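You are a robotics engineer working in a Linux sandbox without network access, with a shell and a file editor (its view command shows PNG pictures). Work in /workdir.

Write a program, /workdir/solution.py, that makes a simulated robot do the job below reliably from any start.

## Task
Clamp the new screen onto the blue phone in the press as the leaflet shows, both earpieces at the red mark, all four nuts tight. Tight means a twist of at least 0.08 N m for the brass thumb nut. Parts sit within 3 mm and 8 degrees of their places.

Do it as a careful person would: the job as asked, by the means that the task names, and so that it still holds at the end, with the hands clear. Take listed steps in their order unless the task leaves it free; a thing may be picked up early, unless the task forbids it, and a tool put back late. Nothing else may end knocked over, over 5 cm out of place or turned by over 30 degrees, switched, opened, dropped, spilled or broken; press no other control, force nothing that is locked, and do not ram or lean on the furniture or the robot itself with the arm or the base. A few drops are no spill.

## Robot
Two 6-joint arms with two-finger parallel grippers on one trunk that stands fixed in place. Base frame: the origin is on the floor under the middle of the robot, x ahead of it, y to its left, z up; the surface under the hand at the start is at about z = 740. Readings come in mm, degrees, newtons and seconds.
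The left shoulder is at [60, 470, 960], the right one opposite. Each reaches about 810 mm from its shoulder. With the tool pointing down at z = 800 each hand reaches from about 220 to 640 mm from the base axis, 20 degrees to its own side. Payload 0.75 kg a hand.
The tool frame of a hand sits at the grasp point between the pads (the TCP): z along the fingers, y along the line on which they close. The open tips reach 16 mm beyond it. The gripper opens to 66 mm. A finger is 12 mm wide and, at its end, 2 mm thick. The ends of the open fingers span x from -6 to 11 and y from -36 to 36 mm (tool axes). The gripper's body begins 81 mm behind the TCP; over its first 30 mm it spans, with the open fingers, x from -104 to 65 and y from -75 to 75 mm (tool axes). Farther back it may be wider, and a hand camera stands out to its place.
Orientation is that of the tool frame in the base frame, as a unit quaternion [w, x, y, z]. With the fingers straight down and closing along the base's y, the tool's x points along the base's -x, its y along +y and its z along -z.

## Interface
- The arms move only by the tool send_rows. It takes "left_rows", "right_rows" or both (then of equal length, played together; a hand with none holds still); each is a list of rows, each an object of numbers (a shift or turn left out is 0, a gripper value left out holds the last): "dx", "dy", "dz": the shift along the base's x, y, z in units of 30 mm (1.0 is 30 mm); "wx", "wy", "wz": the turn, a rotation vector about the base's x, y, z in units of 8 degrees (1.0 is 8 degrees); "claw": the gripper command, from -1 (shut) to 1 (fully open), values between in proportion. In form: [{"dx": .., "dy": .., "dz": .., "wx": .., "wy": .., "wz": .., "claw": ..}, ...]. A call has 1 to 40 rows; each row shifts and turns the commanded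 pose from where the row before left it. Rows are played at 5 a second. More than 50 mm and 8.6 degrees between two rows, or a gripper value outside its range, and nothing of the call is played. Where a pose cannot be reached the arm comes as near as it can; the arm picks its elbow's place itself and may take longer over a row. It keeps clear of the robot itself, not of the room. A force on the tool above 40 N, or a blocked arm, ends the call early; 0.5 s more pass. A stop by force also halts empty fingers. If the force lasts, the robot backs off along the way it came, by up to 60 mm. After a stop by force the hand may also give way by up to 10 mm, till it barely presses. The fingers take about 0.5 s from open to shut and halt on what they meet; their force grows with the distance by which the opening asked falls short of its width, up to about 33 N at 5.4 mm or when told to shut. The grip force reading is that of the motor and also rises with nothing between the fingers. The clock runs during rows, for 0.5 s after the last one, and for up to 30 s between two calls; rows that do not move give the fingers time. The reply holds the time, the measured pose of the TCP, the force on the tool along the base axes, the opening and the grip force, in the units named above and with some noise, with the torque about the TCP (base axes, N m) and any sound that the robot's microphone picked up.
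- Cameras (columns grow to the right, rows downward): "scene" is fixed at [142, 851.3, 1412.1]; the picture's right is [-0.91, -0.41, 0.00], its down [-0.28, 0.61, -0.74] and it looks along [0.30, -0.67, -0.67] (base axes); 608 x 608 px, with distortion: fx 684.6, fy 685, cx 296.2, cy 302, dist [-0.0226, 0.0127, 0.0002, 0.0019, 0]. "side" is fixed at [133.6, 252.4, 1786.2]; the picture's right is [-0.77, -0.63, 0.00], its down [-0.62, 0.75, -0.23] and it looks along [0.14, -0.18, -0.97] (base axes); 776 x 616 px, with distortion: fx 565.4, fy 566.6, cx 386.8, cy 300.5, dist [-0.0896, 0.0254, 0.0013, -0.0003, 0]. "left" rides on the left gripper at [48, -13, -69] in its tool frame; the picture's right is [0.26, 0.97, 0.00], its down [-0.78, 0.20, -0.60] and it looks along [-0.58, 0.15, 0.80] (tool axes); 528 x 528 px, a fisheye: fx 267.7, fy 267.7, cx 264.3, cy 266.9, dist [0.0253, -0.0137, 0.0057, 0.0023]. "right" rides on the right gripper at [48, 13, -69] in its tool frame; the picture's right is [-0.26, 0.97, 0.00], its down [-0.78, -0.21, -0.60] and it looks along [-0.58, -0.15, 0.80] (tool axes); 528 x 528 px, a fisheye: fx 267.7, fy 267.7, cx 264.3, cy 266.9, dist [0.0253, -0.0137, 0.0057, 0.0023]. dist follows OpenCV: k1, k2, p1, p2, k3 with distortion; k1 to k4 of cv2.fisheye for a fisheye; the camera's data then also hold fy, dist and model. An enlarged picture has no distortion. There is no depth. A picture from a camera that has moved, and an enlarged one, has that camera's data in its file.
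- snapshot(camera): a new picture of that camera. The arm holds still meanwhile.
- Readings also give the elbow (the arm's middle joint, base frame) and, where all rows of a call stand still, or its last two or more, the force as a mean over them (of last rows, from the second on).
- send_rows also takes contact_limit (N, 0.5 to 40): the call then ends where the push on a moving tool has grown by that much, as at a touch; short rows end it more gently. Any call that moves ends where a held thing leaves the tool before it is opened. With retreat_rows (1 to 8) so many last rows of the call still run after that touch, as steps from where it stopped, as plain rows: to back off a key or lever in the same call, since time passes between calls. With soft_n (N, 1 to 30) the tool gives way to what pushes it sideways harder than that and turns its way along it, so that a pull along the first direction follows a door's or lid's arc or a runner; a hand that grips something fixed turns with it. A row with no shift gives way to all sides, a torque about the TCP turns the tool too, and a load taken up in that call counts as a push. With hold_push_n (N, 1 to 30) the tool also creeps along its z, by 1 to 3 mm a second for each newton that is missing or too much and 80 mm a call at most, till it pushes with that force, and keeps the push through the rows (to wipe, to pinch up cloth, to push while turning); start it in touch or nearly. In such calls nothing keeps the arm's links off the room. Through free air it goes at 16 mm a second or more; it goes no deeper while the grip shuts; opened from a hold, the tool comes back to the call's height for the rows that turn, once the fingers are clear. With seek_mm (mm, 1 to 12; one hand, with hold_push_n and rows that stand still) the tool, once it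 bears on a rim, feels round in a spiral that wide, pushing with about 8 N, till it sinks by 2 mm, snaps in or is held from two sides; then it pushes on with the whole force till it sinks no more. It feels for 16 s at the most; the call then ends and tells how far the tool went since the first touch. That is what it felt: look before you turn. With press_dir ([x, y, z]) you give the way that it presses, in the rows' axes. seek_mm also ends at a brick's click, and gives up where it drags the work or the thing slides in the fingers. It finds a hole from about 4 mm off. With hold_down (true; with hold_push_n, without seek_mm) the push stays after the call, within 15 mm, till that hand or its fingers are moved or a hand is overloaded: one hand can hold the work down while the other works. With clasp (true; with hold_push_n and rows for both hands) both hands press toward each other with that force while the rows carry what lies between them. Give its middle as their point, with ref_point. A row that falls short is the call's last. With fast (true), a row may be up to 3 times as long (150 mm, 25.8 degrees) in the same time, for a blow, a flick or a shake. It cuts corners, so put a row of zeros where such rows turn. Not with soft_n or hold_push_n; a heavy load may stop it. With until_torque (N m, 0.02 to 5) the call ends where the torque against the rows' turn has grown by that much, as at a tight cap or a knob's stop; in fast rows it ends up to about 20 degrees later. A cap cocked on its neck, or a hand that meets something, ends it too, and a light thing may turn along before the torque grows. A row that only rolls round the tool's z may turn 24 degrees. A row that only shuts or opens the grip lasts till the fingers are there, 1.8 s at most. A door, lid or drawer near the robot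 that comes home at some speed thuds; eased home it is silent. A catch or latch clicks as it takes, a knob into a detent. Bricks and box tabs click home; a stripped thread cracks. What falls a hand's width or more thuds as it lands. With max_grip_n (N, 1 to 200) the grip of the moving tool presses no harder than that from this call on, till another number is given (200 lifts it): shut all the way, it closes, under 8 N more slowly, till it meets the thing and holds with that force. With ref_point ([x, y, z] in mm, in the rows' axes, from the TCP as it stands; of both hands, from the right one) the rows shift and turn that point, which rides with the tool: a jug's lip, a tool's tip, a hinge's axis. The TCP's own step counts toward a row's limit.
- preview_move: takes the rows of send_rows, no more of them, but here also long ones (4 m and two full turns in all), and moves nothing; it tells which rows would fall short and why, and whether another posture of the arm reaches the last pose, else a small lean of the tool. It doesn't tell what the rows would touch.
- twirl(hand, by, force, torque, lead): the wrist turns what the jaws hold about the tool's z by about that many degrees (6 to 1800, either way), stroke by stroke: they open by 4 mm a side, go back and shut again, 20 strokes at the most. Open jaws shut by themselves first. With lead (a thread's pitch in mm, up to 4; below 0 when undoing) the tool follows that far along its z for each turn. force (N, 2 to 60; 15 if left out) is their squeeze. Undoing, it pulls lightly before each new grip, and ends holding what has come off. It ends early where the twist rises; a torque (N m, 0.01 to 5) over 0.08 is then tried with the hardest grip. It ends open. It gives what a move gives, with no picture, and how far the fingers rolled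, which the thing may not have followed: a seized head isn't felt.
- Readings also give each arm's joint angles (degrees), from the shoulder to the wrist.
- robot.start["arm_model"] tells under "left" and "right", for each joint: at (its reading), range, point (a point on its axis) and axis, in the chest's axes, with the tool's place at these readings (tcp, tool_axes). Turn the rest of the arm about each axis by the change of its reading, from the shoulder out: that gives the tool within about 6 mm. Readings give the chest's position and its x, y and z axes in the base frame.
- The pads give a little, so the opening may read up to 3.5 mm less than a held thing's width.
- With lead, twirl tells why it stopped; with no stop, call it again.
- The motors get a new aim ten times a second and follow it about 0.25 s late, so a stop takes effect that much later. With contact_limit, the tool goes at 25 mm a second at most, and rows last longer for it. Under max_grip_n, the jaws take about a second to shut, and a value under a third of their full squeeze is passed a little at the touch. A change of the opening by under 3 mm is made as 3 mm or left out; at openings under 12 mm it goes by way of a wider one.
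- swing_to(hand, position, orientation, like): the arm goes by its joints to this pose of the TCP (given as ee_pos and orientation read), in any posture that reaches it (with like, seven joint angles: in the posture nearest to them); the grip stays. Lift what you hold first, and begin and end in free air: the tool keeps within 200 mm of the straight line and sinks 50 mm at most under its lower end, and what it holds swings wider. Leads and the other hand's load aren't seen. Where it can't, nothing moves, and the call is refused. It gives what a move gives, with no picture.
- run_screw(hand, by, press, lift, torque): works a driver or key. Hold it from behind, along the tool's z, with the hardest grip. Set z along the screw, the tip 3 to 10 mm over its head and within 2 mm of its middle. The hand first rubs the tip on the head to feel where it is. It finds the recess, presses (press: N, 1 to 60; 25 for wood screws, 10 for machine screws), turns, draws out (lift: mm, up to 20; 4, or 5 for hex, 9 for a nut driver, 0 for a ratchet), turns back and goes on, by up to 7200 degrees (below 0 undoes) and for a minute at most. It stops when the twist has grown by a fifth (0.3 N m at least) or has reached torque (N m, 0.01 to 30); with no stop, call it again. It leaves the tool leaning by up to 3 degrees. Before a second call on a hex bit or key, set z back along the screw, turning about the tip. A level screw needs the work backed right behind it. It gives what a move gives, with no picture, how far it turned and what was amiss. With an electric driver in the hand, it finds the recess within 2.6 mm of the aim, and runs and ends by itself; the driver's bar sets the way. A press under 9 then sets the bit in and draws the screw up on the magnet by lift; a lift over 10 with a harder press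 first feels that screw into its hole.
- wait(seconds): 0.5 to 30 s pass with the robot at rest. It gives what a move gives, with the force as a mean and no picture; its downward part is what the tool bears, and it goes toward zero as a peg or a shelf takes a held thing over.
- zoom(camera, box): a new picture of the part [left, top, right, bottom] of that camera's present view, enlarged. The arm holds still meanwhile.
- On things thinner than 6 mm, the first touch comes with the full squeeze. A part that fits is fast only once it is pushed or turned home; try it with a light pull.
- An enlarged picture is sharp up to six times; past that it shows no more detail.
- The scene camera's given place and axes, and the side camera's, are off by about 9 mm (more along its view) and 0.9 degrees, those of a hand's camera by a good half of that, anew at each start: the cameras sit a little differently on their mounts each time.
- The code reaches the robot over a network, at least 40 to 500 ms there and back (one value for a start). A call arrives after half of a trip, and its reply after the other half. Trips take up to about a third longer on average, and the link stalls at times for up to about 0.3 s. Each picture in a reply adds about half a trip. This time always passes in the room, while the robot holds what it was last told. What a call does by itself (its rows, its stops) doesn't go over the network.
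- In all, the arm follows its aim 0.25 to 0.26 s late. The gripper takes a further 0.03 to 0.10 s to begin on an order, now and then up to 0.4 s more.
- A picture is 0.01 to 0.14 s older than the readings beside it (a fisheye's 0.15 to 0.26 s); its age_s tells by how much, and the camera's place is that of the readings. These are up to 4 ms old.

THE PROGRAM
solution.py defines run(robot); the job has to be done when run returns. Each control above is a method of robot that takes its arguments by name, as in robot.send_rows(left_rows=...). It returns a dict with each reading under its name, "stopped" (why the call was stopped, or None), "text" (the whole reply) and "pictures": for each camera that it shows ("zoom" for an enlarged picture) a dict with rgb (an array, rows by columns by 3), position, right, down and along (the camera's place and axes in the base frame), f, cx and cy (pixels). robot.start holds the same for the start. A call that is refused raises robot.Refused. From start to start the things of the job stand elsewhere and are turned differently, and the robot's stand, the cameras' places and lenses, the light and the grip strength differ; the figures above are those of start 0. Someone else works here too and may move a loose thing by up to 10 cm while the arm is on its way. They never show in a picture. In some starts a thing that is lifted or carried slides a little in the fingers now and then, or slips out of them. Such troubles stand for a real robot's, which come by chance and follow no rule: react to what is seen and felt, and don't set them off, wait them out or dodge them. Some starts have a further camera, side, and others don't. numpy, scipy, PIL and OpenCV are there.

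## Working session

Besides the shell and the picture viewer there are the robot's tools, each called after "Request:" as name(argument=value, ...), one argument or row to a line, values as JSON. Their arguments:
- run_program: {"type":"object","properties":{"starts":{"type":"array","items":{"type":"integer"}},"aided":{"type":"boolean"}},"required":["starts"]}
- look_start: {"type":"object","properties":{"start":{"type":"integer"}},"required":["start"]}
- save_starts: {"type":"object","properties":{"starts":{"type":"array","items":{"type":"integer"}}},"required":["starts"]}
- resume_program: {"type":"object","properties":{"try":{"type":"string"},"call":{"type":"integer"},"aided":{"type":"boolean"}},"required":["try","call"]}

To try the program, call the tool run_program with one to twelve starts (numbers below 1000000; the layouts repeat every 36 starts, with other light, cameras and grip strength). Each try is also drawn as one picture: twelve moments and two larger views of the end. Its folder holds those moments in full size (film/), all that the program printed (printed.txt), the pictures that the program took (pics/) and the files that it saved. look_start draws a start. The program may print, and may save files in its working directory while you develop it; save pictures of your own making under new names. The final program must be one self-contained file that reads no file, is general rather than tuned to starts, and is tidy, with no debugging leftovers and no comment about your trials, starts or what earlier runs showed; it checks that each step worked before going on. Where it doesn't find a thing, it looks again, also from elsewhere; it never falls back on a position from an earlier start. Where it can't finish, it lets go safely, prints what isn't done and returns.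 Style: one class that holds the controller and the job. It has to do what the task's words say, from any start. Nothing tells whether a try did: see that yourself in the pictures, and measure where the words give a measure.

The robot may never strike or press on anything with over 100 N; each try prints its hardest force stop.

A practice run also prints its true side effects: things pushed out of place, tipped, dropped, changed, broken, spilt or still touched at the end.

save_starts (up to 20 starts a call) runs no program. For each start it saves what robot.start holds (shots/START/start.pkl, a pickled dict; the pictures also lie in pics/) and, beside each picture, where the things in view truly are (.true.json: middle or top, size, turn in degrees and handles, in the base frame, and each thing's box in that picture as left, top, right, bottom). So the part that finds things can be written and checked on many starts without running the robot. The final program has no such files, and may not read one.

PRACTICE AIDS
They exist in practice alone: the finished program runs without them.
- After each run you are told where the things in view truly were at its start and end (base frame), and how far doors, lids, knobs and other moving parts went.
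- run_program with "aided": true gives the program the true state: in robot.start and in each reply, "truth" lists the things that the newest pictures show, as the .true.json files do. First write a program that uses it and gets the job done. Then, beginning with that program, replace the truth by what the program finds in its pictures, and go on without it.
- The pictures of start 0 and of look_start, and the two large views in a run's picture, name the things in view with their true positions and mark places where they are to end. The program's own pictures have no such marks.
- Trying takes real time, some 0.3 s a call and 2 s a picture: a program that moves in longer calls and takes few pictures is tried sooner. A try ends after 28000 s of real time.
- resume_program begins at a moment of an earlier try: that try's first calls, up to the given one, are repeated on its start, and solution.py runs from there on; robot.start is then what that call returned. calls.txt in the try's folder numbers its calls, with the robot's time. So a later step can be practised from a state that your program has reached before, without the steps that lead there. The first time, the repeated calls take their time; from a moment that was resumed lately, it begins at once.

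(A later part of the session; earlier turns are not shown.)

```bash
cd /workdir; ls; ls src dev runs; wc -l src/*.py; cat src/a_head.py
```

```text
dev
pics
runs
shots
solution.py
src
start0
dev:
__pycache__
aid.py
build.py
core.py
det.py
fits.py
geo.py
job.py
lay.py
lib0.py
p2.py
p3.py
plot.py
shapes.py
sheet.py
viz.py

runs:
002_start0
003_start0
004_start0
005_start10
005_start12
006_start10
007_start10
008_start0
009_start10
010_start10
011_start10
012_start10
013_start10
014_start10
015_start10
016_start4
017_start4
018_start4
019_start1
019_start4
020_start0
020_start2
020_start3
021_start10
021_start11
021_start12
021_start13
021_start14
021_start15
021_start16
021_start5
021_start6
021_start7
021_start8
021_start9

src:
a_head.py
b_control.py
c_look.py
d_find.py
e_plan.py
f_handle.py
  548 src/a_head.py
  182 src/b_control.py
  107 src/c_look.py
   41 src/d_find.py
   99 src/e_plan.py
  121 src/f_handle.py
 1098 total
"""Clamp a new screen onto a phone in a screen press, with two arms and their hand cameras.

Lengths are in mm and angles in degrees; poses are 4 x 4 matrices in the base frame unless
said otherwise. A part's frame lies in the middle of its underside, the press's in the middle
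of its top face, with x toward the red mark.
"""
from functools import cache
from itertools import product, takewhile
from types import SimpleNamespace as Record

import cv2
import numpy as np
from scipy.optimize import least_squares
from scipy.spatial import ConvexHull
from scipy.spatial.transform import Rotation


class Trouble(Exception):
    """A step has not worked."""


# ---------------------------------------------------------------------- rigid motions

def turn(x=0.0, y=0.0, z=0.0):
    """The pose that turns by this rotation vector."""
    pose = np.eye(4)
    pose[:3, :3] = cv2.Rodrigues(np.radians([x, y, z]))[0]
    return pose


def shift(x=0.0, y=0.0, z=0.0):
    pose = np.eye(4)
    pose[:3, 3] = x, y, z
    return pose


def inv(pose):
    back = np.eye(4)
    back[:3, :3] = pose[:3, :3].T
    back[:3, 3] = -pose[:3, :3].T @ pose[:3, 3]
    return back


def carry(pose, points):
    return np.asarray(points, float) @ pose[:3, :3].T + pose[:3, 3]


def twist(pose):
    """Shift and rotation vector of a pose."""
    return np.r_[pose[:3, 3], Rotation.from_matrix(pose[:3, :3]).as_rotvec(degrees=True)]


def untwist(vector):
    return shift(*vector[:3]) @ turn(*vector[3:])


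def gap(start, end):
    """Shift and turn along the base axes that take one pose to another."""
    return np.r_[end[:3, 3] - start[:3, 3], twist(end @ inv(start))[3:]]


def unit(vector):
    return vector / np.maximum(np.linalg.norm(vector, axis=-1, keepdims=True), 1e-9)


def heading(pose):
    return np.degrees(np.arctan2(pose[1, 0], pose[0, 0]))


def tilt(pose):
    return np.degrees(np.arccos(np.clip(pose[2, 2], -1, 1)))


def level(x, y, z, yaw=0.0):
    return shift(x, y, z) @ turn(z=yaw)


def apart(a, b):
    """Distance between two poses, seen from above."""
    return np.hypot(*(a[:2, 3] - b[:2, 3]))


def wrap(angle, period=360):
    return (angle + period / 2) % period - period / 2


# ---------------------------------------------------------------------- shapes

# Tints weigh the four channels of a balanced image: red, green, blue and brass.
BRIGHT = np.array([1.0, 1, 1, 0]) / 3
DARK = -BRIGHT
STEEL = BRIGHT.copy()
RED = np.array([1.0, -1, 0, 0])
GREEN = np.array([-0.5, 1, -0.5, 0])
BLUE = np.array([-1.0, 0, 1, 0])
WARM = -BLUE
YELLOW = np.array([0.5, 0.5, -1, 0])
SILVER = 0.6 * BRIGHT + BLUE
BRASS = np.array([0.0, 0, 0, 1])


def rect(hx, hy, radius=0.0, at=(0, 0)):
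    if not radius:
        return np.array([(hx, hy), (-hx, hy), (-hx, -hy), (hx, -hy)], float) + at
    arc = np.radians(np.linspace(0, 90, 6))
    return np.vstack([corner + radius * np.c_[np.cos(arc + k * np.pi / 2), np.sin(arc + k * np.pi / 2)]
                      for k, corner in enumerate(rect(hx - radius, hy - radius))]) + at


def box(x0, x1, y0, y1):
    return rect((x1 - x0) / 2, (y1 - y0) / 2, at=((x0 + x1) / 2, (y0 + y1) / 2))


def disc(radius, at=(0, 0), count=20):
    arc = np.arange(count) * 2 * np.pi / count
    return radius * np.c_[np.cos(arc), np.sin(arc)] + at


def layers(*rings):
    return np.vstack([np.c_[ring, np.full(len(ring), z)] for ring, z in rings])


def prism(ring, bottom, top):
    return layers((ring, bottom), (ring, top))


def solid(points, tint=None, weight=1.0, floor=-1e9, step=2.0, opaque=True):
    """A convex body. Its tint is how it stands out in a picture; its outline counts above floor."""
    hull = ConvexHull(points)
    edges = [(*np.delete(face, k), f, g) for f, face in enumerate(hull.simplices)
             for k, g in enumerate(hull.neighbors[f]) if f < g]
    return Record(points=points, middle=points.mean(0), faces=hull.equations, edges=np.array(edges),
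                  planes=np.unique(hull.equations.round(6), axis=0),
                  tint=tint, weight=weight, floor=floor, step=step, opaque=opaque)


def mark(ring, z, tint, weight=1.0, step=2.0):
    """A patch of colour or the mouth of a hole."""
    return solid(prism(ring, z, z + 0.02), tint, weight, step=step, opaque=False)


def silhouette(body, eye):
    """Points on a body's outline as seen from eye, with the directions along it and out of it."""
    front = body.faces[:, :3] @ eye + body.faces[:, 3] > 0
    edges = body.edges[front[body.edges[:, 2]] != front[body.edges[:, 3]]]
    a, b = body.points[edges[:, 0]], body.points[edges[:, 1]]
    ends = np.cumsum(np.linalg.norm(b - a, axis=1))
    run = np.arange(body.step / 2, ends[-1] if len(ends) else 0, body.step)
    k = np.searchsorted(ends, run)
    along = unit(b - a)[k]
    points = b[k] - along * (ends[k] - run)[:, None]
    out = unit(np.cross(along, points - eye))
    out *= np.sign(((points - body.middle) * out).sum(1))[:, None]
    keep = points[:, 2] > body.floor
    return points[keep], along[keep], out[keep]


def pierced(body, eye, points, reach=1.0):
    """Which sight lines from eye to the points meet the body."""
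    start = body.planes[:, :3] @ eye + body.planes[:, 3]
    rate = (points - eye) @ body.planes[:, :3].T
    share = -start / np.where(np.abs(rate) < 1e-9, 1e-9, rate)
    enter = np.where(rate < 0, share, 0).max(1)
    leave = np.where(rate >= 0, share, reach).min(1)
    return enter < np.minimum(leave, reach)


def outline(shape, pose, others=()):
    """The visible outline of a shape at a pose in the camera's frame, among other shapes."""
    eye = inv(pose)[:3, 3]
    parts = [(k, *silhouette(body, eye)) for k, body in enumerate(shape) if body.tint is not None]
    owner = np.concatenate([np.full(len(part[1]), part[0]) for part in parts])
    points, along, out = (np.vstack([part[i] for part in parts]) for i in (1, 2, 3))
    hidden = np.zeros(len(points), bool)
    for k, body in enumerate(shape):
        if body.opaque:
            hit = pierced(body, eye, points + 0.05 * out, 0.998)
            alike = np.array([other.tint is body.tint for other in shape])[owner] & (owner != k)
            for side in (0.05, 1.0) if alike.any() else ():
                hit |= alike & pierced(body, eye, points + side * out, 9.0)
            hidden |= hit & (owner != k)
    for other, where in others:
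        across = inv(where) @ pose
        for body, side in product(other, (-1.0, 1.5)):
            if body.opaque:
                hidden |= pierced(body, carry(across, eye), carry(across, points + side * out), 0.995)
    owner = owner[~hidden]
    tints = np.array([np.zeros(4) if body.tint is None else body.tint for body in shape])
    return Record(points=points[~hidden], along=along[~hidden], out=out[~hidden], owner=owner,
                  tint=tints[owner], weight=np.array([body.weight for body in shape])[owner])


# ---------------------------------------------------------------------- pictures

def project(pic, points):
    """Pixels of points in the camera's frame, for a fisheye picture or an enlarged one."""
    x, y, z = np.moveaxis(points, -1, 0)
    if pic.get('model') == 'fisheye':
        radius = np.hypot(x, y)
        angle = np.arctan2(radius, z)
        gain = angle * np.polyval(np.r_[pic['dist'][::-1], 1], angle * angle) / np.maximum(radius, 1e-9)
    else:
        gain = 1 / np.maximum(z, 1e-3)
    return np.stack([pic['cx'] + pic['f'] * gain * x, pic['cy'] + pic.get('fy', pic['f']) * gain * y], -1) - 0.5


def in_picture(pic, pixels, margin=4):
    rows, columns = pic['rgb'].shape[:2]
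    inside = ((pixels > margin) & (pixels < [columns - 1 - margin, rows - 1 - margin])).all(-1)
    if pic.get('model') == 'fisheye':
        inside &= np.hypot(pixels[..., 0] - pic['cx'], pixels[..., 1] - pic['cy']) < 1.1 * pic['f'] - margin
    return inside


def sample(image, pixels):
    pixels = np.clip(pixels, -9, 9999).astype(np.float32)
    return cv2.remap(image, pixels[..., 0], pixels[..., 1], cv2.INTER_LINEAR, borderMode=cv2.BORDER_REPLICATE)


def colour_cast(pic):
    """The tint that a camera gives the grey table."""
    colours = pic['rgb'][20:200, 100:430].reshape(-1, 3).astype(float)
    bright = colours.mean(1)
    grey = (bright > 0.8 * np.percentile(bright, 60)) & (np.ptp(colours, axis=1) < 0.22 * bright) & (bright < 235)
    cast = np.median(colours[grey], 0) if grey.sum() > 100 else np.ones(3)
    return cast / cast.mean()


def balance(pic, cast):
    """Add the picture's image, in which the table is about 1 in every colour; brass is yellow or glints."""
    image = cv2.GaussianBlur(pic['rgb'].astype(np.float32), (0, 0), 0.7) / np.float32(cast)
    image /= max(np.percentile(image[::4, ::4].mean(2), 75), 60)
    pic['image'] = np.dstack([image, np.maximum(image @ np.float32(YELLOW[:3]), image.mean(2) - 0.85)])
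    return pic


def find_edges(pic, rim, pose, span):
    """For each point of an outline, the nearest edge of the right tint within span."""
    def pixels(points):
        return project(pic, carry(pose, points))

    centre = pixels(rim.points)
    slope = np.stack([pixels(rim.points + 0.01 * axis) - centre for axis in np.eye(3)], -1) / 0.01
    tangent = unit(np.einsum('nij,nj->ni', slope, rim.along))
    normal = tangent[:, ::-1] * [1, -1]
    lever = np.einsum('ni,nij->nj', normal, slope)
    scale = (lever * rim.out).sum(1)
    normal, lever, scale = normal * np.sign(scale)[:, None], lever * np.sign(scale)[:, None], np.abs(scale)
    reach = np.clip(span * scale, 2.0, 45.0)[:, None]
    run = np.arange(-np.ceil(reach.max()) - 2, np.ceil(reach.max()) + 2.1, 0.5)
    line = centre[:, None] + normal[:, None] * run[:, None]
    profile = sum(np.einsum('nsc,nc->ns', sample(pic['image'], line + side * tangent[:, None]), rim.tint)
                  for side in (-1, 0, 1)) / 3
    fall = np.zeros_like(profile)
    fall[:, 2:-2] = profile[:, :-4] - profile[:, 4:]
    peak = (fall >= np.roll(fall, 1, 1)) & (fall > np.roll(fall, -1, 1)) & in_picture(pic, line)
    merit = fall * peak * (1 - 0.7 * (run / reach) ** 2) * (np.abs(run) <= reach)
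    n, k = np.arange(len(merit)), np.clip(merit.argmax(1), 3, len(run) - 4)
    before, top, after = fall[n, k - 1], fall[n, k], fall[n, k + 1]
    miss = run[k] + 0.25 * np.clip((before - after) / np.minimum(before - 2 * top + after, -1e-6), -1, 1)
    seen = in_picture(pic, centre)
    strength = np.clip((merit[n, k] - 0.02) / 0.08, 0, 1) * seen
    return miss, np.c_[lever, np.radians(np.cross(rim.points, lever))], scale, strength, seen


def fit(pics, shape, guess, spread, others=(), spans=(3, 2, 1.2, 0.8, 0.6)):
    """Fit a shape's outline to pictures from one place; poses are in the camera's frame.

    spread is how far the guess may be off, along and about the shape's axes.
    """
    prior = np.diag(1 / np.square(spread, dtype=float))
    pose = guess
    for span in spans:
        rim = outline(shape, pose, others)
        if len(rim.points) < 8:
            return Record(pose=guess, info=prior, hits=0.0, share=0.0)
        miss, rows, scale, strength, seen = map(
            np.concatenate, zip(*(find_edges(pic, rim, pose, span) for pic in pics)))
        base = strength * np.tile(rim.weight, len(pics)) / (0.25 + (0.25 * scale) ** 2)
        away, step = twist(inv(guess) @ pose), np.zeros(6)
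        for width in (1.0, 0.7, 0.5, 0.35, 0.35):
            weight = base / (1 + ((miss - rows @ step) / np.maximum(width * span * scale, 0.5)) ** 2) ** 2
            info = (rows.T * weight) @ rows + prior
            step = np.linalg.solve(info, (rows.T * weight) @ miss - prior @ away)
        pose = pose @ untwist(step)
    hits = (strength * (np.abs(miss - rows @ step) < np.maximum(0.9, 0.5 * scale))).sum()
    return Record(pose=pose, info=info, hits=hits / len(pics), share=hits / max(seen.sum(), 1))


def top_view(pic, camera, points):
    """The picture's colours at a grid of points in the base frame; blank where it does not show them."""
    pixels = project(pic, carry(inv(camera), points))
    return sample(pic['image'], pixels) * in_picture(pic, pixels)[..., None]


def coloured(image, colour):
    """Where an image lies within a colour's ranges of hue, saturation and value."""
    hsv = cv2.cvtColor(image[..., :3].copy(), cv2.COLOR_RGB2HSV)
    hsv[..., 0] = (hsv[..., 0] + 60) % 360 - 60
    return cv2.inRange(hsv, *np.array(colour, float).T) > 0


def search(pic, camera, kind, rest, step):
    """Poses at the height rest where outline and colours of a kind of thing show, the best first."""
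    run = np.arange(-290, 290, step)
    grid = np.stack(np.broadcast_arrays(camera[0, 3] + run[:, None], camera[1, 3] + run, rest + kind.height), -1)
    image, rim = top_view(pic, camera, grid), outline(kind.shape, shift(z=5000) @ DOWN)
    keep = np.flatnonzero(np.abs(rim.points[:, 2] - kind.height) < 1.5)
    keep = keep[::max(1, len(keep) // 50)]
    radius = np.linalg.norm(rim.points[keep, :2], axis=1).max()
    margin = int(radius / step) + 2

    @cache
    def edges(tint, way):
        grey = image @ np.float32(tint)
        slope = np.dstack([cv2.Sobel(grey, -1, 0, 1), cv2.Sobel(grey, -1, 1, 0)]) / 4
        fall = -slope @ np.float32([np.cos(way * np.pi / 8), np.sin(way * np.pi / 8)])
        strength = np.clip((fall - 0.02) / 0.1, 0, 1) * (fall > 0.88 * np.linalg.norm(slope, axis=2))
        return np.pad(cv2.dilate(strength, np.ones((3, 3))), margin)

    def mean_at(maps, points, yaw):
        cells = np.rint(points[:, :2] @ turn(z=-yaw)[:2, :2] / step).astype(int) + margin
        return sum(part[i:i + len(run), j:j + len(run)] for part, (i, j) in zip(maps, cells)) / len(cells)

    patches = [(np.pad(np.float32(coloured(image, colour)), margin), points) for colour, points in kind.patches]
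    yaws = np.arange(0, max(kind.symmetry, 1), np.degrees(1.5 * step / radius))
    best, best_yaw = np.zeros((2, len(run), len(run)), np.float32)
    for yaw in yaws:
        ways = np.rint((np.degrees(np.arctan2(rim.out[keep, 1], rim.out[keep, 0])) + yaw) / 22.5) % 16
        score = mean_at(map(edges, map(tuple, rim.tint[keep]), ways), rim.points[keep], yaw)
        for patch, points in patches:
            score *= np.minimum(1, 1.4 * mean_at([patch] * len(points), points, yaw))
        best_yaw[score > best], best = yaw, np.maximum(best, score)
    best, found = cv2.GaussianBlur(best, (0, 0), 0.8), []
    while best.max() > 0.4 and len(found) < kind.count + 2:
        i, j = np.unravel_index(best.argmax(), best.shape)
        found.append((best[i, j], level(*grid[i, j, :2], rest, best_yaw[i, j])))
        cv2.circle(best, (int(j), int(i)), int(20 / step), 0, -1)
    return found


# ---------------------------------------------------------------------- the robot

SIDE = {'left': -1, 'right': 1}
SHOULDER = {'left': np.array([60, 470, 960.0]), 'right': np.array([60, -470, 960.0])}
MOUNT = {'left': shift(47.8, -12.7, -69.05) @ turn(-31.12, -23.97, 72.44),
         'right': shift(47.8, 12.7, -69.05) @ turn(-25.67, -33.37, 100.83)}
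UPPER_ARM, FOREARM, HAND = np.array([59.55, 0, 300]), 300.0, 199.8
LOWEST = np.array([-120, -60, 27, -120, 12, -171.0])
HIGHEST = np.array([120, 70, 170, 120, 122, 171.0])
FRICTION = np.array([0.24, 0.7, 0.4, 0.22, 0.2, 0.25])
JOINT_SETS = sorted(map(np.array, list(product((False, True), repeat=6))[1:]), key=lambda free: free @ [5, 4, 6, 1, 1, 1])
POSTURE = np.array([1, 1, 0.5, 1.5, 1, 0.5])
DOWN = turn(y=180)
SIGHT = unit(np.array([-0.1, 0, 1]))
TIP = 16.0
TIPS = shift(3.25, 0, TIP)
WIDEST = 66.0


def chain(side, joints):
    """The tool's pose at these joint angles, and its rates of shift and turn for each joint."""
    sign, shoulder = SIDE[side], SHOULDER[side]
    waist = turn(z=sign * joints[0])[:3, :3]
    upper = waist @ turn(y=joints[1])[:3, :3]
    fore = upper @ turn(y=joints[2])[:3, :3]
    rolled = fore @ turn(z=sign * joints[3])[:3, :3]
    pose = np.eye(4)
    pose[:3, :3] = rolled @ (turn(y=joints[4]) @ turn(z=sign * joints[5]))[:3, :3]
    elbow = shoulder + upper @ UPPER_ARM
    wrist = elbow + FOREARM * fore[:, 2]
    pose[:3, 3] = wrist + HAND * pose[:3, 2]
    axes = np.array([sign * waist[:, 2], waist[:, 1], waist[:, 1], sign * fore[:, 2], rolled[:, 1],
                     sign * pose[:3, 2]])
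    levers = pose[:3, 3] - [shoulder, shoulder, elbow, wrist, wrist, wrist]
    return pose, np.vstack([np.radians(np.cross(axes, levers)).T, axes.T])


def joints_for(side, pose):
    """Joint angles for a pose of the tool; an elbow angle of 0 says that it is out of reach."""
    wrist = pose[:3, 3] - HAND * pose[:3, 2] - SHOULDER[side]
    upper, span = np.linalg.norm(UPPER_ARM), np.linalg.norm(wrist)
    if span > upper + FOREARM - 0.01:
        return np.zeros(6)
    crank = np.arctan2(UPPER_ARM[0], UPPER_ARM[2])
    waist, shoulder, elbow = np.degrees([
        np.arctan2(wrist[1], wrist[0]),
        np.arccos(wrist[2] / span) - np.arccos((upper ** 2 + span ** 2 - FOREARM ** 2) / (2 * upper * span)) - crank,
        np.pi - np.arccos((upper ** 2 + FOREARM ** 2 - span ** 2) / (2 * upper * FOREARM)) + crank])
    rest = inv(turn(z=waist) @ turn(y=shoulder + elbow)) @ pose
    swivel, pitch, roll = np.degrees([np.arctan2(rest[1, 2], rest[0, 2]), np.arccos(np.clip(rest[2, 2], -1, 1)),
                                      np.arctan2(rest[2, 1], -rest[2, 0])])
    return np.array([SIDE[side] * waist, shoulder, elbow, SIDE[side] * swivel, pitch, SIDE[side] * roll])


def pointing(direction, yaw=0.0):
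    """The tool's orientation when it leans from straight down, turned by yaw, to this direction."""
    axis = np.cross([0, 0, -1], unit(direction))
    return turn(*unit(axis) * np.degrees(np.arccos(-unit(direction)[2]))) @ turn(z=yaw) @ DOWN


def grip_at(x, y, z, yaw=0.0, lean=0.0):
    """The tool's pose that has the point between its fingertips at x, y, z."""
    return level(x, y, z, yaw) @ turn(y=lean) @ DOWN @ inv(TIPS)


def finger_layers(opening, sign):
    """The lower and the upper part of a finger, as their cross sections in the tool's frame."""
    rings = [(box(x0, x1, inner + opening / 2, outer + opening / 2) * [1, sign], z) for x0, x1, inner, outer, z in
             ((-2, 8.5, 0, 2, TIP), (-22.5, 18, 3, 25, -36), (-29, 31, 4, 28, -48), (-31, 31, 5, 29, -64))]
    return rings[:2], rings[1:]


def finger_shape(opening):
    return [solid(layers(*rings)) for sign in (-1, 1) for rings in finger_layers(opening, sign)]


@cache
def hand_points(opening):
    """Points all over the lower side of the fingers, the gripper's body and the camera."""
    points = []
    for sign in (-1, 1):
        lower, upper = finger_layers(opening, sign)
        for (a, za), (b, zb) in zip(lower + upper[1:], lower[1:] + upper[1:]):
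            for share in np.linspace(0, 1, int((za - zb) / 3) + 2):
                ring, part = a + share * (b - a), np.linspace(0, 1, 10, endpoint=False)[:, None, None]
                ring = (ring + part * (np.roll(ring, 1, 0) - ring)).reshape(-1, 2)
                points.append(layers((ring, za + share * (zb - za))))
    for x0, x1, width, z in ((-37, 37, 76, -73), (37, 68, 25, -66), (-104, -37, 28, -90)):
        points.append(layers((np.array(list(product(np.linspace(x0, x1, 12), np.linspace(-width, width, 21)))), z)))
    return np.vstack(points)


# ---------------------------------------------------------------------- the job's things

TABLE = 740.0
PRESS_TOP = TABLE + 13.7
RAIL_TOP = TABLE + 12.5
CORNERS = [(1, -1), (1, 1), (-1, -1), (-1, 1)]
PEG, PEG_TOP = np.array([70, 37.5]), 13.5
POST, POST_TOP = np.array([30, 44.0]), 51.6
FLAT = rect(61.5, 29, 8.3)


def flat(thickness, tint, *marks):
    return [solid(prism(FLAT, 0, thickness), tint, floor=thickness - 0.5), *marks]


def kind(name, count, height, width, symmetry, shape, patches, rest=TABLE):
    """A sort of thing: the jaws span its width, its symmetry is the turn that leaves it the same,
    and its patches are colours, each with points on its top that have it."""
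    return Record(**locals())


BLACK = (-60, 300), (0, 0.5), (0.05, 0.62)
GREY = (-60, 300), (0, 0.22), (0.6, 9)
LIGHT = (-60, 300), (0, 1), (0.45, 9)
SCARLET = (-20, 13), (0.4, 1), (0.4, 9)
ORANGE = (12, 40), (0.5, 1), (0.4, 9)
GOLD = (36, 70), (0.25, 1), (0.4, 9)
GRASS = (100, 170), (0.25, 1), (0.4, 9)
NAVY = (195, 240), (0.12, 1), (0.3, 9)
BARE = (-60, 300), (0, 0.07), (0.55, 1.35)
BORDER, MIDDLE = rect(59.5, 27, 6.3)[::2], disc(1, count=8) * [36, 18]

PRESS = kind('press', 1, 0, 0, 360, [
    solid(layers((rect(87, 67, 4), 0), (rect(88, 68, 5), -1), (rect(88, 68, 5), -12)), DARK, floor=-2, step=3),
    mark(rect(6, 12, 2, (78, 0)), 0.2, RED),
    *(solid(layers((rect(3, 3, at=PEG * c), PEG_TOP), (rect(4, 4, at=PEG * c), PEG_TOP - 1)), STEEL, 0.5, step=1)
      for c in CORNERS),
    *(solid(layers((disc(2, POST * c), POST_TOP), (disc(3, POST * c), POST_TOP - 1), (disc(3, POST * c), 0)),
            STEEL, 0.5, floor=32, step=1) for c in CORNERS)],
    [(BLACK, np.vstack([rect(78, 58), rect(10, 58)])), (SCARLET, rect(1, 5, at=(78, 0)))], PRESS_TOP)
STOP = kind('corner stop', 4, 24, 30, 360, [
    *(solid(prism(ring, 0, 24), WARM, floor=5, step=1)
      for ring in (rect(7.9, 7.9), box(0, 21.9, -0.9, 7.9), box(-0.9, 7.9, 0, 21.9))),
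    mark(rect(4.35, 4.35), 24, BLUE, 0.5, step=1)],
    [(ORANGE, np.array([(12, 3.5), (18, 3.5), (3.5, 12), (3.5, 18)]))])
BAR = kind('clamp bar', 2, 10, 20, 180, [
    solid(prism(rect(56, 10, 3), 0, 10), RED, floor=3),
    *(mark(disc(3.75, (end, 0)), 10, -RED, step=1) for end in (-44, 44))],
    [(SCARLET, np.vstack([rect(32, 5), rect(10, 5)]))])
NUT = kind('thumb nut', 4, 14, 23.5, 0, [
    solid(prism(disc(11.7, count=36), 0, 14), BRASS, floor=4, step=1),
    mark(disc(3.1), 14, DARK, step=0.7)],
    [(LIGHT, disc(8, count=8))])
GREEN_PAD = kind('green pad', 1, 3, 58, 180, flat(3, GREEN), [(GRASS, MIDDLE)], RAIL_TOP)
PHONE = kind('phone', 1, 8, 58, 360, flat(8, BLUE, mark(box(8, 18, -21, 21), 7.6, RED, 0.2)),
             [(NAVY, BORDER), (GREY, rect(15, 15, at=(-20, 0)))], RAIL_TOP)
BEZEL = kind('bezel', 1, 2, 58, 180, flat(2, BRIGHT, mark(rect(52, 24, 2), 2, DARK, 0.3)), [(GREY, BORDER)], RAIL_TOP)
SCREEN = kind('screen', 1, 3, 58, 360, flat(3, BRIGHT, mark(box(-50.7, 43, -26, 26), 3, DARK, 0.5),
                                            mark(rect(1.7, 9, 1.5, (54, 0)), 3, DARK, 0.5, step=1)),
              [(BLACK, MIDDLE), (GREY, rect(56, 18))], RAIL_TOP)
YELLOW_PAD = kind('yellow pad', 1, 6, 58, 180, flat(6, YELLOW), [(GOLD, MIDDLE)], RAIL_TOP)
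PLATE = kind('pressure plate', 1, 10, 58, 180,
             [solid(layers((rect(60.8, 28.3, 7.6), 10), (FLAT, 9.3), (FLAT, 0)), SILVER, floor=9)],
             [(GREY, MIDDLE)], RAIL_TOP)
FLATS = [GREEN_PAD, PHONE, BEZEL, SCREEN, YELLOW_PAD, PLATE]
PARTS = [STOP, BAR, NUT, GREEN_PAD, YELLOW_PAD, PHONE, SCREEN, BEZEL, PLATE]
TRAY = kind('tray', 6, 0, 0, 180, [solid(prism(rect(80, 42), -12.5, -8)),
                                   *(solid(prism(rect(8, 42, at=(x, 0)), -8, 0)) for x in (-52, 52))], [], RAIL_TOP)
CELL = 5.0
GRID = np.stack(np.broadcast_arrays(np.arange(0, 800, CELL)[:, None], np.arange(-600, 600, CELL), TABLE), -1)


def footprint(kind, pose, margin=0.0):
    """The cells of the table's grid that a thing covers, with a margin round it."""
    points = carry(pose, np.vstack([body.points for body in kind.shape]))[:, None, :2] + disc(margin, count=8)
    cells = (points.reshape(-1, 2) - GRID[0, 0, :2])[:, ::-1] / CELL
    return cv2.fillConvexPoly(np.zeros(GRID.shape[:2], np.uint8), cv2.convexHull(np.int32(16 * cells)), 1, shift=4) > 0


def covered(things, margin=0.0):
    return np.any([footprint(thing.kind, thing.pose, margin) for thing in things], axis=0)


def places(kind):
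    """Where things of a kind belong, in the press's frame; each place is a list of equally good poses."""
    if kind is STOP:
        return [[level(*PEG * corner, 0, yaw)] for corner, yaw in zip(CORNERS, (90, 180, 0, -90))]
    height = sum(below.height for below in takewhile(lambda below: below is not kind, [*FLATS, BAR]))
    spots = POST * CORNERS if kind is NUT else [(POST[0], 0), (-POST[0], 0)] if kind is BAR else [(0, 0)]
    return [[level(*spot, height, yaw) for yaw in range(90 * (kind is BAR), 360, kind.symmetry or 60)] for spot in spots]


def grips(kind):
    """The ways to hold a kind of thing: the tool's pose in its frame, its lean, the tips' height and a cost."""
    if kind is STOP:
        ways = [(x, y, 7, yaw) for x, y, yaw in ((3.5, 7, 0), (3.5, 7, 180), (7, 3.5, 90), (7, 3.5, 270))]
    elif kind is NUT:
        ways = product([0], [0], [3], range(0, 360, 30))
    elif kind is BAR:
        ways = product([0], [0], [2], (0, 180))
    else:
        ways = product((-28, -16, -8, 0, 8, 16, 28), [0], {max(kind.height - 6, 0.3), kind.height - 5.5}, (0, 180))
    return [Record(pose=grip_at(x, y, z + 5 * abs(np.sin(np.radians(lean))), yaw, lean), lean=lean, tips=z,
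                   style=(z, yaw, lean), cost=abs(lean) + 0.4 * abs(x) + 2 * max(0, z - kind.height + 5))
            for (x, y, z, yaw), lean in product(ways, range(0, 41, 10) if kind is NUT else range(-42, 43, 7))]


def upright(kind):
    return {(n, k): grip.cost for n in (0, 1) for k, grip in enumerate(kind.grips) if not grip.lean}


for part in PARTS:
    part.grips = grips(part)
```

```bash
cd /workdir; cat src/b_control.py src/c_look.py
```

```text
class ScreenJob:
    """Controls the two arms and does the job."""

    def __init__(self, robot):
        self.robot = robot
        self.now = robot.start
        self.hands = [Record(side=side, aim=None, slack=np.zeros(6), offsets=np.zeros(6), mount=MOUNT[side],
                             lens=None, cast=None, held=None, hold=None) for side in SIDE]
        self.things = []
        self.trays = []
        self.bare = np.zeros(GRID.shape[:2], bool)
        self.press = Record(kind=PRESS, pose=level(0, 0, PRESS_TOP))
        self.stands = []
        self.sightings = []

    # ------------------------------------------------------------------ moving

    def joints(self, hand):
        """The true joint angles, from the readings of the joints and of the tool."""
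        coarse = np.array(self.now[hand.side + '_joint angles'])[[0, 1, 3, 4, 5, 6]]
        read = shift(*self.now[hand.side + '_ee_pos'])
        read[:3, :3] = Rotation.from_quat(np.roll(self.now[hand.side + '_orientation'], -1)).as_matrix()
        pose, rates = chain(hand.side, coarse)
        finer = np.linalg.lstsq(np.vstack([rates, 1.2 * np.eye(6)]), np.r_[gap(pose, read), np.zeros(6)], rcond=None)
        return coarse + finer[0] + hand.offsets

    def tool(self, hand):
        return chain(hand.side, self.joints(hand))[0]

    def opening(self, hand):
        return self.now[hand.side + '_width']

    def reaches(self, hand, pose, spare=0.0):
        joints = joints_for(hand.side, pose) - hand.offsets
        return bool((joints > LOWEST + spare).all() and (joints < HIGHEST - spare / 4).all())

    @staticmethod
    def sag(joints):
        """How far the aims of shoulder and elbow must lie from the joints to carry the arm."""
        upper, fore = np.sin(np.radians([joints[1] + 11, joints[1] + joints[2]]))
        return np.array([0, -0.62 * (upper + fore), -0.55 * fore, 0, 0, 0])

    def sync(self, hand):
        """Give the arm a known aim where it stands, in free air."""
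        joints = self.joints(hand) - hand.offsets
        hand.aim, hand.slack = joints + self.sag(joints), np.zeros(6)
        pose = chain(hand.side, hand.aim)[0]
        self.now = self.robot.swing_to(
            hand=hand.side, position=pose[:3, 3].tolist(), like=np.insert(hand.aim, 2, 0).tolist(),
            orientation=np.roll(Rotation.from_matrix(pose[:3, :3]).as_quat(), 1).tolist())

    def play(self, hand, rows, **options):
        for first in range(0, len(rows), 40):
            self.now = self.robot.send_rows(**{hand.side + '_rows': rows[first:first + 40]}, **options)
            if self.now['stopped']:
                hand.aim = self.joints(hand) - hand.offsets
                raise Trouble(f"the {hand.side} arm was stopped: {self.now['stopped']}")

    def rows_to(self, hand, aim, speed):
        """Rows that take the wrist straight to a new aim."""
        start, end = chain(hand.side, hand.aim)[0], chain(hand.side, aim)[0]
        swing = np.degrees(np.arccos(min(1, start[:3, 2] @ end[:3, 2])))
        count = 1 + int(max(np.linalg.norm(end[:3, 3] - start[:3, 3]) / speed, swing / 8))
        while True:
            poses = [start]
            for share in np.arange(1, count) / count:
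                axis = unit(start[:3, 2] + share * (end[:3, 2] - start[:3, 2]))
                wrist = (1 - share) * carry(start, [0, 0, -HAND]) + share * carry(end, [0, 0, -HAND])
                joints = joints_for(hand.side, shift(*wrist + HAND * axis) @ pointing(axis))
                joints[5] = hand.aim[5] + share * (aim[5] - hand.aim[5])
                poses.append(chain(hand.side, joints)[0])
            steps = np.array([gap(a, b) for a, b in zip(poses, poses[1:] + [end])])
            excess = max(np.linalg.norm(steps[:, :3], axis=1).max() / 48, np.linalg.norm(steps[:, 3:], axis=1).max() / 8.4)
            if excess <= 1:
                break
            count = max(count + 1, int(count * excess))
        hand.aim = aim
        return [dict(zip(('dx', 'dy', 'dz', 'wx', 'wy', 'wz'), (step / [30, 30, 30, 8, 8, 8]).tolist()))
                for step in steps]

    def drive(self, hand, waypoints, speed, free=True, still=0, urge=0.0):
        """Move through joint angles, aiming beyond them by what sag and friction take away.

        A joint that is not free keeps its aim, so that friction holds it where it is.
        """
        rows, last = [], self.joints(hand)
        for joints in waypoints:
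            friction = (FRICTION + urge) * np.clip((joints - last) / 0.03, -1, 1)
            for stage in (joints,) if rows else (last, joints):
                aim = stage - hand.offsets + self.sag(stage) + friction + hand.slack
                rows += self.rows_to(hand, np.where(free, aim, hand.aim), speed)
            last = joints
        self.play(hand, rows + [{}] * still)

    def go(self, hand, *poses, speed=25, still=0, touching=False):
        """Move through poses; from a move in free air, learn how far each joint falls short."""
        if not all(self.reaches(hand, pose, -4) for pose in poses):
            raise Trouble(f'the {hand.side} arm does not reach')
        waypoints = [self.joints(hand)] + [joints_for(hand.side, pose) for pose in poses]
        self.drive(hand, waypoints[1:], speed, still=still)
        if not touching:
            moved = np.abs(waypoints[-1] - waypoints[-2]) > 0.8
            hand.slack += 0.3 * moved * np.clip(waypoints[-1] - self.joints(hand), -0.7, 0.7)

    def rates(self, hand, point):
        """How fast each joint shifts and turns the frame point on the tool."""
        pose, rates = chain(hand.side, self.joints(hand))
        rates[:3] += np.radians(np.cross(rates[3:].T, pose[:3, :3] @ point[:3, 3])).T
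        return rates

    def settle(self, hand, goal, point, across=1.0, up=1.5, yaw=0.8, lean=1.2, tries=12):
        """Bring the frame point on the tool within these limits of goal, by as few joints as will do."""
        limits, urge = np.array([across, across, up, lean, lean, yaw]), np.zeros(6)
        for _ in range(tries):
            joints, rates = self.joints(hand), self.rates(hand, point) / limits[:, None]
            miss = gap(self.tool(hand) @ point, goal) / limits
            if np.abs(miss).max() < 1:
                return
            for free in JOINT_SETS:
                step = np.zeros(6)
                step[free] = np.linalg.lstsq(rates[:, free], miss, rcond=None)[0]
                if np.abs(miss - rates @ step).max() < 0.7:
                    break
            self.drive(hand, [joints + step], 10, free, urge=urge)
            stuck = (self.joints(hand) - joints) * np.sign(step) < 0.4 * np.abs(step)
            urge = np.where(free, (urge + 0.1) * stuck, urge)

    def ease(self, hand, point, *steps, speed=3):
        """Shift the aim of the frame point on the tool step by step, with shoulder and wrist alone.

        The arm is soft, so that what a step cannot go becomes a light push.
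        """
        rates, rows = self.rates(hand, point), []
        for step in steps:
            change = np.zeros(6)
            change[[1, 3, 4, 5]] = np.linalg.solve(rates[np.ix_([0, 1, 2, 5], [1, 3, 4, 5])], np.r_[step, 0])
            rows += self.rows_to(hand, hand.aim + change, speed)
        self.play(hand, rows)

    def lower(self, hand, point, depth):
        """Go straight down from rest, with shoulder and wrist alone."""
        step = np.zeros(6)
        step[[1, 3, 4]] = np.linalg.solve(self.rates(hand, point)[:3, [1, 3, 4]], [0, 0, -depth])
        self.drive(hand, [self.joints(hand) + step], 3, np.abs(step) > 0.15)

    def travel(self, hand, pose, still=0):
        """Go up, across above everything on the table, and down to a pose."""
        def raised(low):
            return shift(z=max(0, height - low[2, 3])) @ low

        here = self.tool(hand)
        height = PRESS_TOP + POST_TOP + TIP + 22
        if hand.held:
            height += 15 + 60 * np.sin(np.radians(max(tilt(here @ DOWN), tilt(pose @ DOWN))))
        route = [self.within_reach(hand, raised(here)), self.within_reach(hand, raised(pose)), pose]
        self.go(hand, *route, speed=25 if hand.held else 40, still=still)

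    def within_reach(self, hand, pose):
        """The pose, leaned away from the shoulder about the TCP as far as the arm needs."""
        out = unit((pose[:3, 3] - SHOULDER[hand.side]) * [1, 1, 0])
        for lean in range(0, 61, 2):
            leaned = pose.copy()
            leaned[:3, :3] = turn(*lean * np.cross(out, [0, 0, 1]))[:3, :3] @ pose[:3, :3]
            if self.reaches(hand, leaned):
                return leaned
        return pose

    def park(self, hand):
        home = shift(280, -400 * SIDE[hand.side], 960) @ DOWN
        if apart(self.tool(hand), home) > 30:
            self.travel(hand, home)

    def call_on(self, hand):
        """Get the other hand out of the way."""
        self.park(self.hands[hand is self.hands[0]])

    def set_jaws(self, hand, opening):
        self.play(hand, [{'claw': min(1.0, 2 * opening / WIDEST - 1)}] * 2)

    def shut_jaws(self, hand, force):
        self.play(hand, [{'claw': -1.0}] * 3, max_grip_n=force)

    # ------------------------------------------------------------------ looking

    def camera(self, hand):
        return self.tool(hand) @ hand.mount

    def look(self, hand):
        pic = self.robot.snapshot(camera=hand.side)['pictures'][hand.side]
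        if hand.cast is None:
            hand.lens, hand.cast = pic, colour_cast(pic)
        return balance(pic, hand.cast)

    def close_up(self, hand, points, margin=10):
        """An enlarged picture of the region round these points."""
        pixels = project(hand.lens, carry(inv(self.camera(hand)), points))
        size = hand.lens['rgb'].shape[0]
        low, high = np.clip(pixels.min(0), 0, size), np.clip(pixels.max(0), 0, size)
        half = np.clip((high - low).max() / 2 + margin, 45, 190)
        middle = np.clip((low + high) / 2, half, size - half)
        frame = [int(v) for v in (*(middle - half), *(middle + half))]
        return balance(self.robot.zoom(camera=hand.side, box=frame)['pictures']['zoom'], hand.cast)

    def measure(self, hand, pics, shape, guess, spread, others=(), **options):
        """Fit a shape near a pose in the base frame; place is where it is found."""
        camera = self.camera(hand)
        others = [(finger_shape(self.opening(hand)), inv(hand.mount)),
                  *((other.kind.shape, inv(camera) @ other.pose) for other in others)]
        seen = fit(pics, shape, inv(camera) @ guess, spread, others, **options)
        seen.place = camera @ seen.pose
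        return seen

    def viewpoints(self, hand, point, distances, leans):
        """Poses of the tool, clear of all on the table, from which its camera has a free sight of a point."""
        for distance, lean, yaw in product(distances, leans, range(-180, 180, 30)):
            for toward in np.radians(np.arange(0, 360, 45) if lean else [0]):
                direction = np.cos(toward), np.sin(toward), -1 / np.tan(np.radians(max(lean, 1e-6)))
                pose = shift(*point) @ pointing(np.array(direction), yaw) @ shift(*-MOUNT[hand.side][:3, 3] - distance * SIGHT)
                if pose[2, 3] > PRESS_TOP + 90 and 200 < pose[0, 3] < point[0] + 30 and self.reaches(hand, pose, 8):
                    yield pose

    def view(self, hand, spot, distance=270, yaw=0):
        """Point the hand's camera at a spot on the table, as steeply as the arm can; tell whether it can."""
        for lean in (0, 14, 28, 40):
            views = list(self.viewpoints(hand, (*spot, TABLE), [distance], [lean]))
            if views:
                self.travel(hand, min(views, key=lambda pose: np.linalg.norm(gap(pose, turn(z=yaw) @ DOWN)[3:])), still=2)
                return True
        return False

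    # ------------------------------------------------------------------ calibrating

    def sight_press(self, hand, error=3.0):
        """Measure the press, which may be off by error, and keep the sighting for the calibration."""
        pic = self.look(hand)
        if error > 3:
            guesses = [guess for _, guess in search(pic, self.camera(hand), PRESS, PRESS_TOP, 3.5)]
        else:
            guesses = [self.press.pose]
        spans = [span for span in (9, 6, 4, 3, 2, 1.2, 0.8, 0.6) if span <= error]
        fits = [self.measure(hand, [pic], PRESS.shape, guess, np.array([3, 3, 3, 1, 1, 1]) * error / 3,
                             self.neighbours(self.press, guess), spans=spans) for guess in guesses]
        best = max(fits, key=lambda seen: seen.hits, default=None)
        if best is None or best.share < 0.55 or best.hits < 60:
            return False
        self.stands = self.stands or [level(*best.place[:2, 3], PRESS_TOP, heading(best.place))]
        blur = np.linalg.inv(best.info) + np.diag(np.square([0.2, 0.2, 0.25, 0.15, 0.15, 0.08]))
        self.sightings.append(Record(hand=hand, joints=self.joints(hand) - hand.offsets, pose=best.pose,
                                     weight=np.linalg.cholesky(np.linalg.inv(blur)).T, stand=len(self.stands) - 1))
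        self.calibrate()
        return True

    def calibrate(self):
        """Fit the joints' offsets, the cameras' mounts and each stand of the press to all sightings."""
        def misses(values):
            arms, stands = values[:24].reshape(2, 12), values[24:].reshape(-1, 3)
            rows = [(arms / [1.5, 1, 1, 3, 3, 3, 4, 4, 10, 0.5, 0.5, 0.5]).ravel() / 1.5, (values[24:] - start[24:]) / 50]
            for seen in self.sightings:
                side, arm, (x, y, yaw) = seen.hand.side, arms[self.hands.index(seen.hand)], stands[seen.stand]
                camera = chain(side, seen.joints + arm[:6])[0] @ MOUNT[side] @ untwist(arm[6:])
                rows.append(seen.weight @ twist(inv(camera @ seen.pose) @ level(x, y, PRESS_TOP, yaw)))
            return np.concatenate(rows)

        start = np.concatenate([np.r_[hand.offsets, twist(inv(MOUNT[hand.side]) @ hand.mount)] for hand in self.hands]
                               + [(*stand[:2, 3], heading(stand)) for stand in self.stands])
        values = least_squares(misses, start, loss='soft_l1', f_scale=2, max_nfev=12, ftol=1e-4).x
        for hand, arm in zip(self.hands, values[:24].reshape(2, 12)):
            hand.offsets, hand.mount = arm[:6], MOUNT[hand.side] @ untwist(arm[6:])
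        self.stands = [level(x, y, PRESS_TOP, yaw) for x, y, yaw in values[24:].reshape(-1, 3)]
        self.press.pose = self.stands[-1]

    def study_press(self, hand, count):
        """Find the press, and sight it from postures that are as unlike each other as can be."""
        spots = [self.press.pose[:2, 3]] * bool(self.stands) + [(460, 60), (460, -60), (380, 160), (380, -160), (560, 0)]
        if not any(self.view(hand, spot) and self.sight_press(hand, 15) for spot in spots):
            raise Trouble(f'the {hand.side} camera does not find the press')
        views = list(self.viewpoints(hand, self.press.pose[:3, 3], (200, 260), (0, 14, 28)))
        postures = np.array([joints_for(hand.side, pose) for pose in views]) * POSTURE
        tried = [self.joints(hand) * POSTURE]
        for _ in range(3 * count):
            k = np.linalg.norm(postures[:, None] - tried, axis=2).min(1).argmax()
            tried.append(postures[k])
            if self.reaches(hand, views[k]):
                self.travel(hand, views[k], still=2)
                count -= self.sight_press(hand, 12 if len(tried) < 5 else 6)
            if not count:
                return
        raise Trouble(f'the {hand.side} camera does not see the press well enough')
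```

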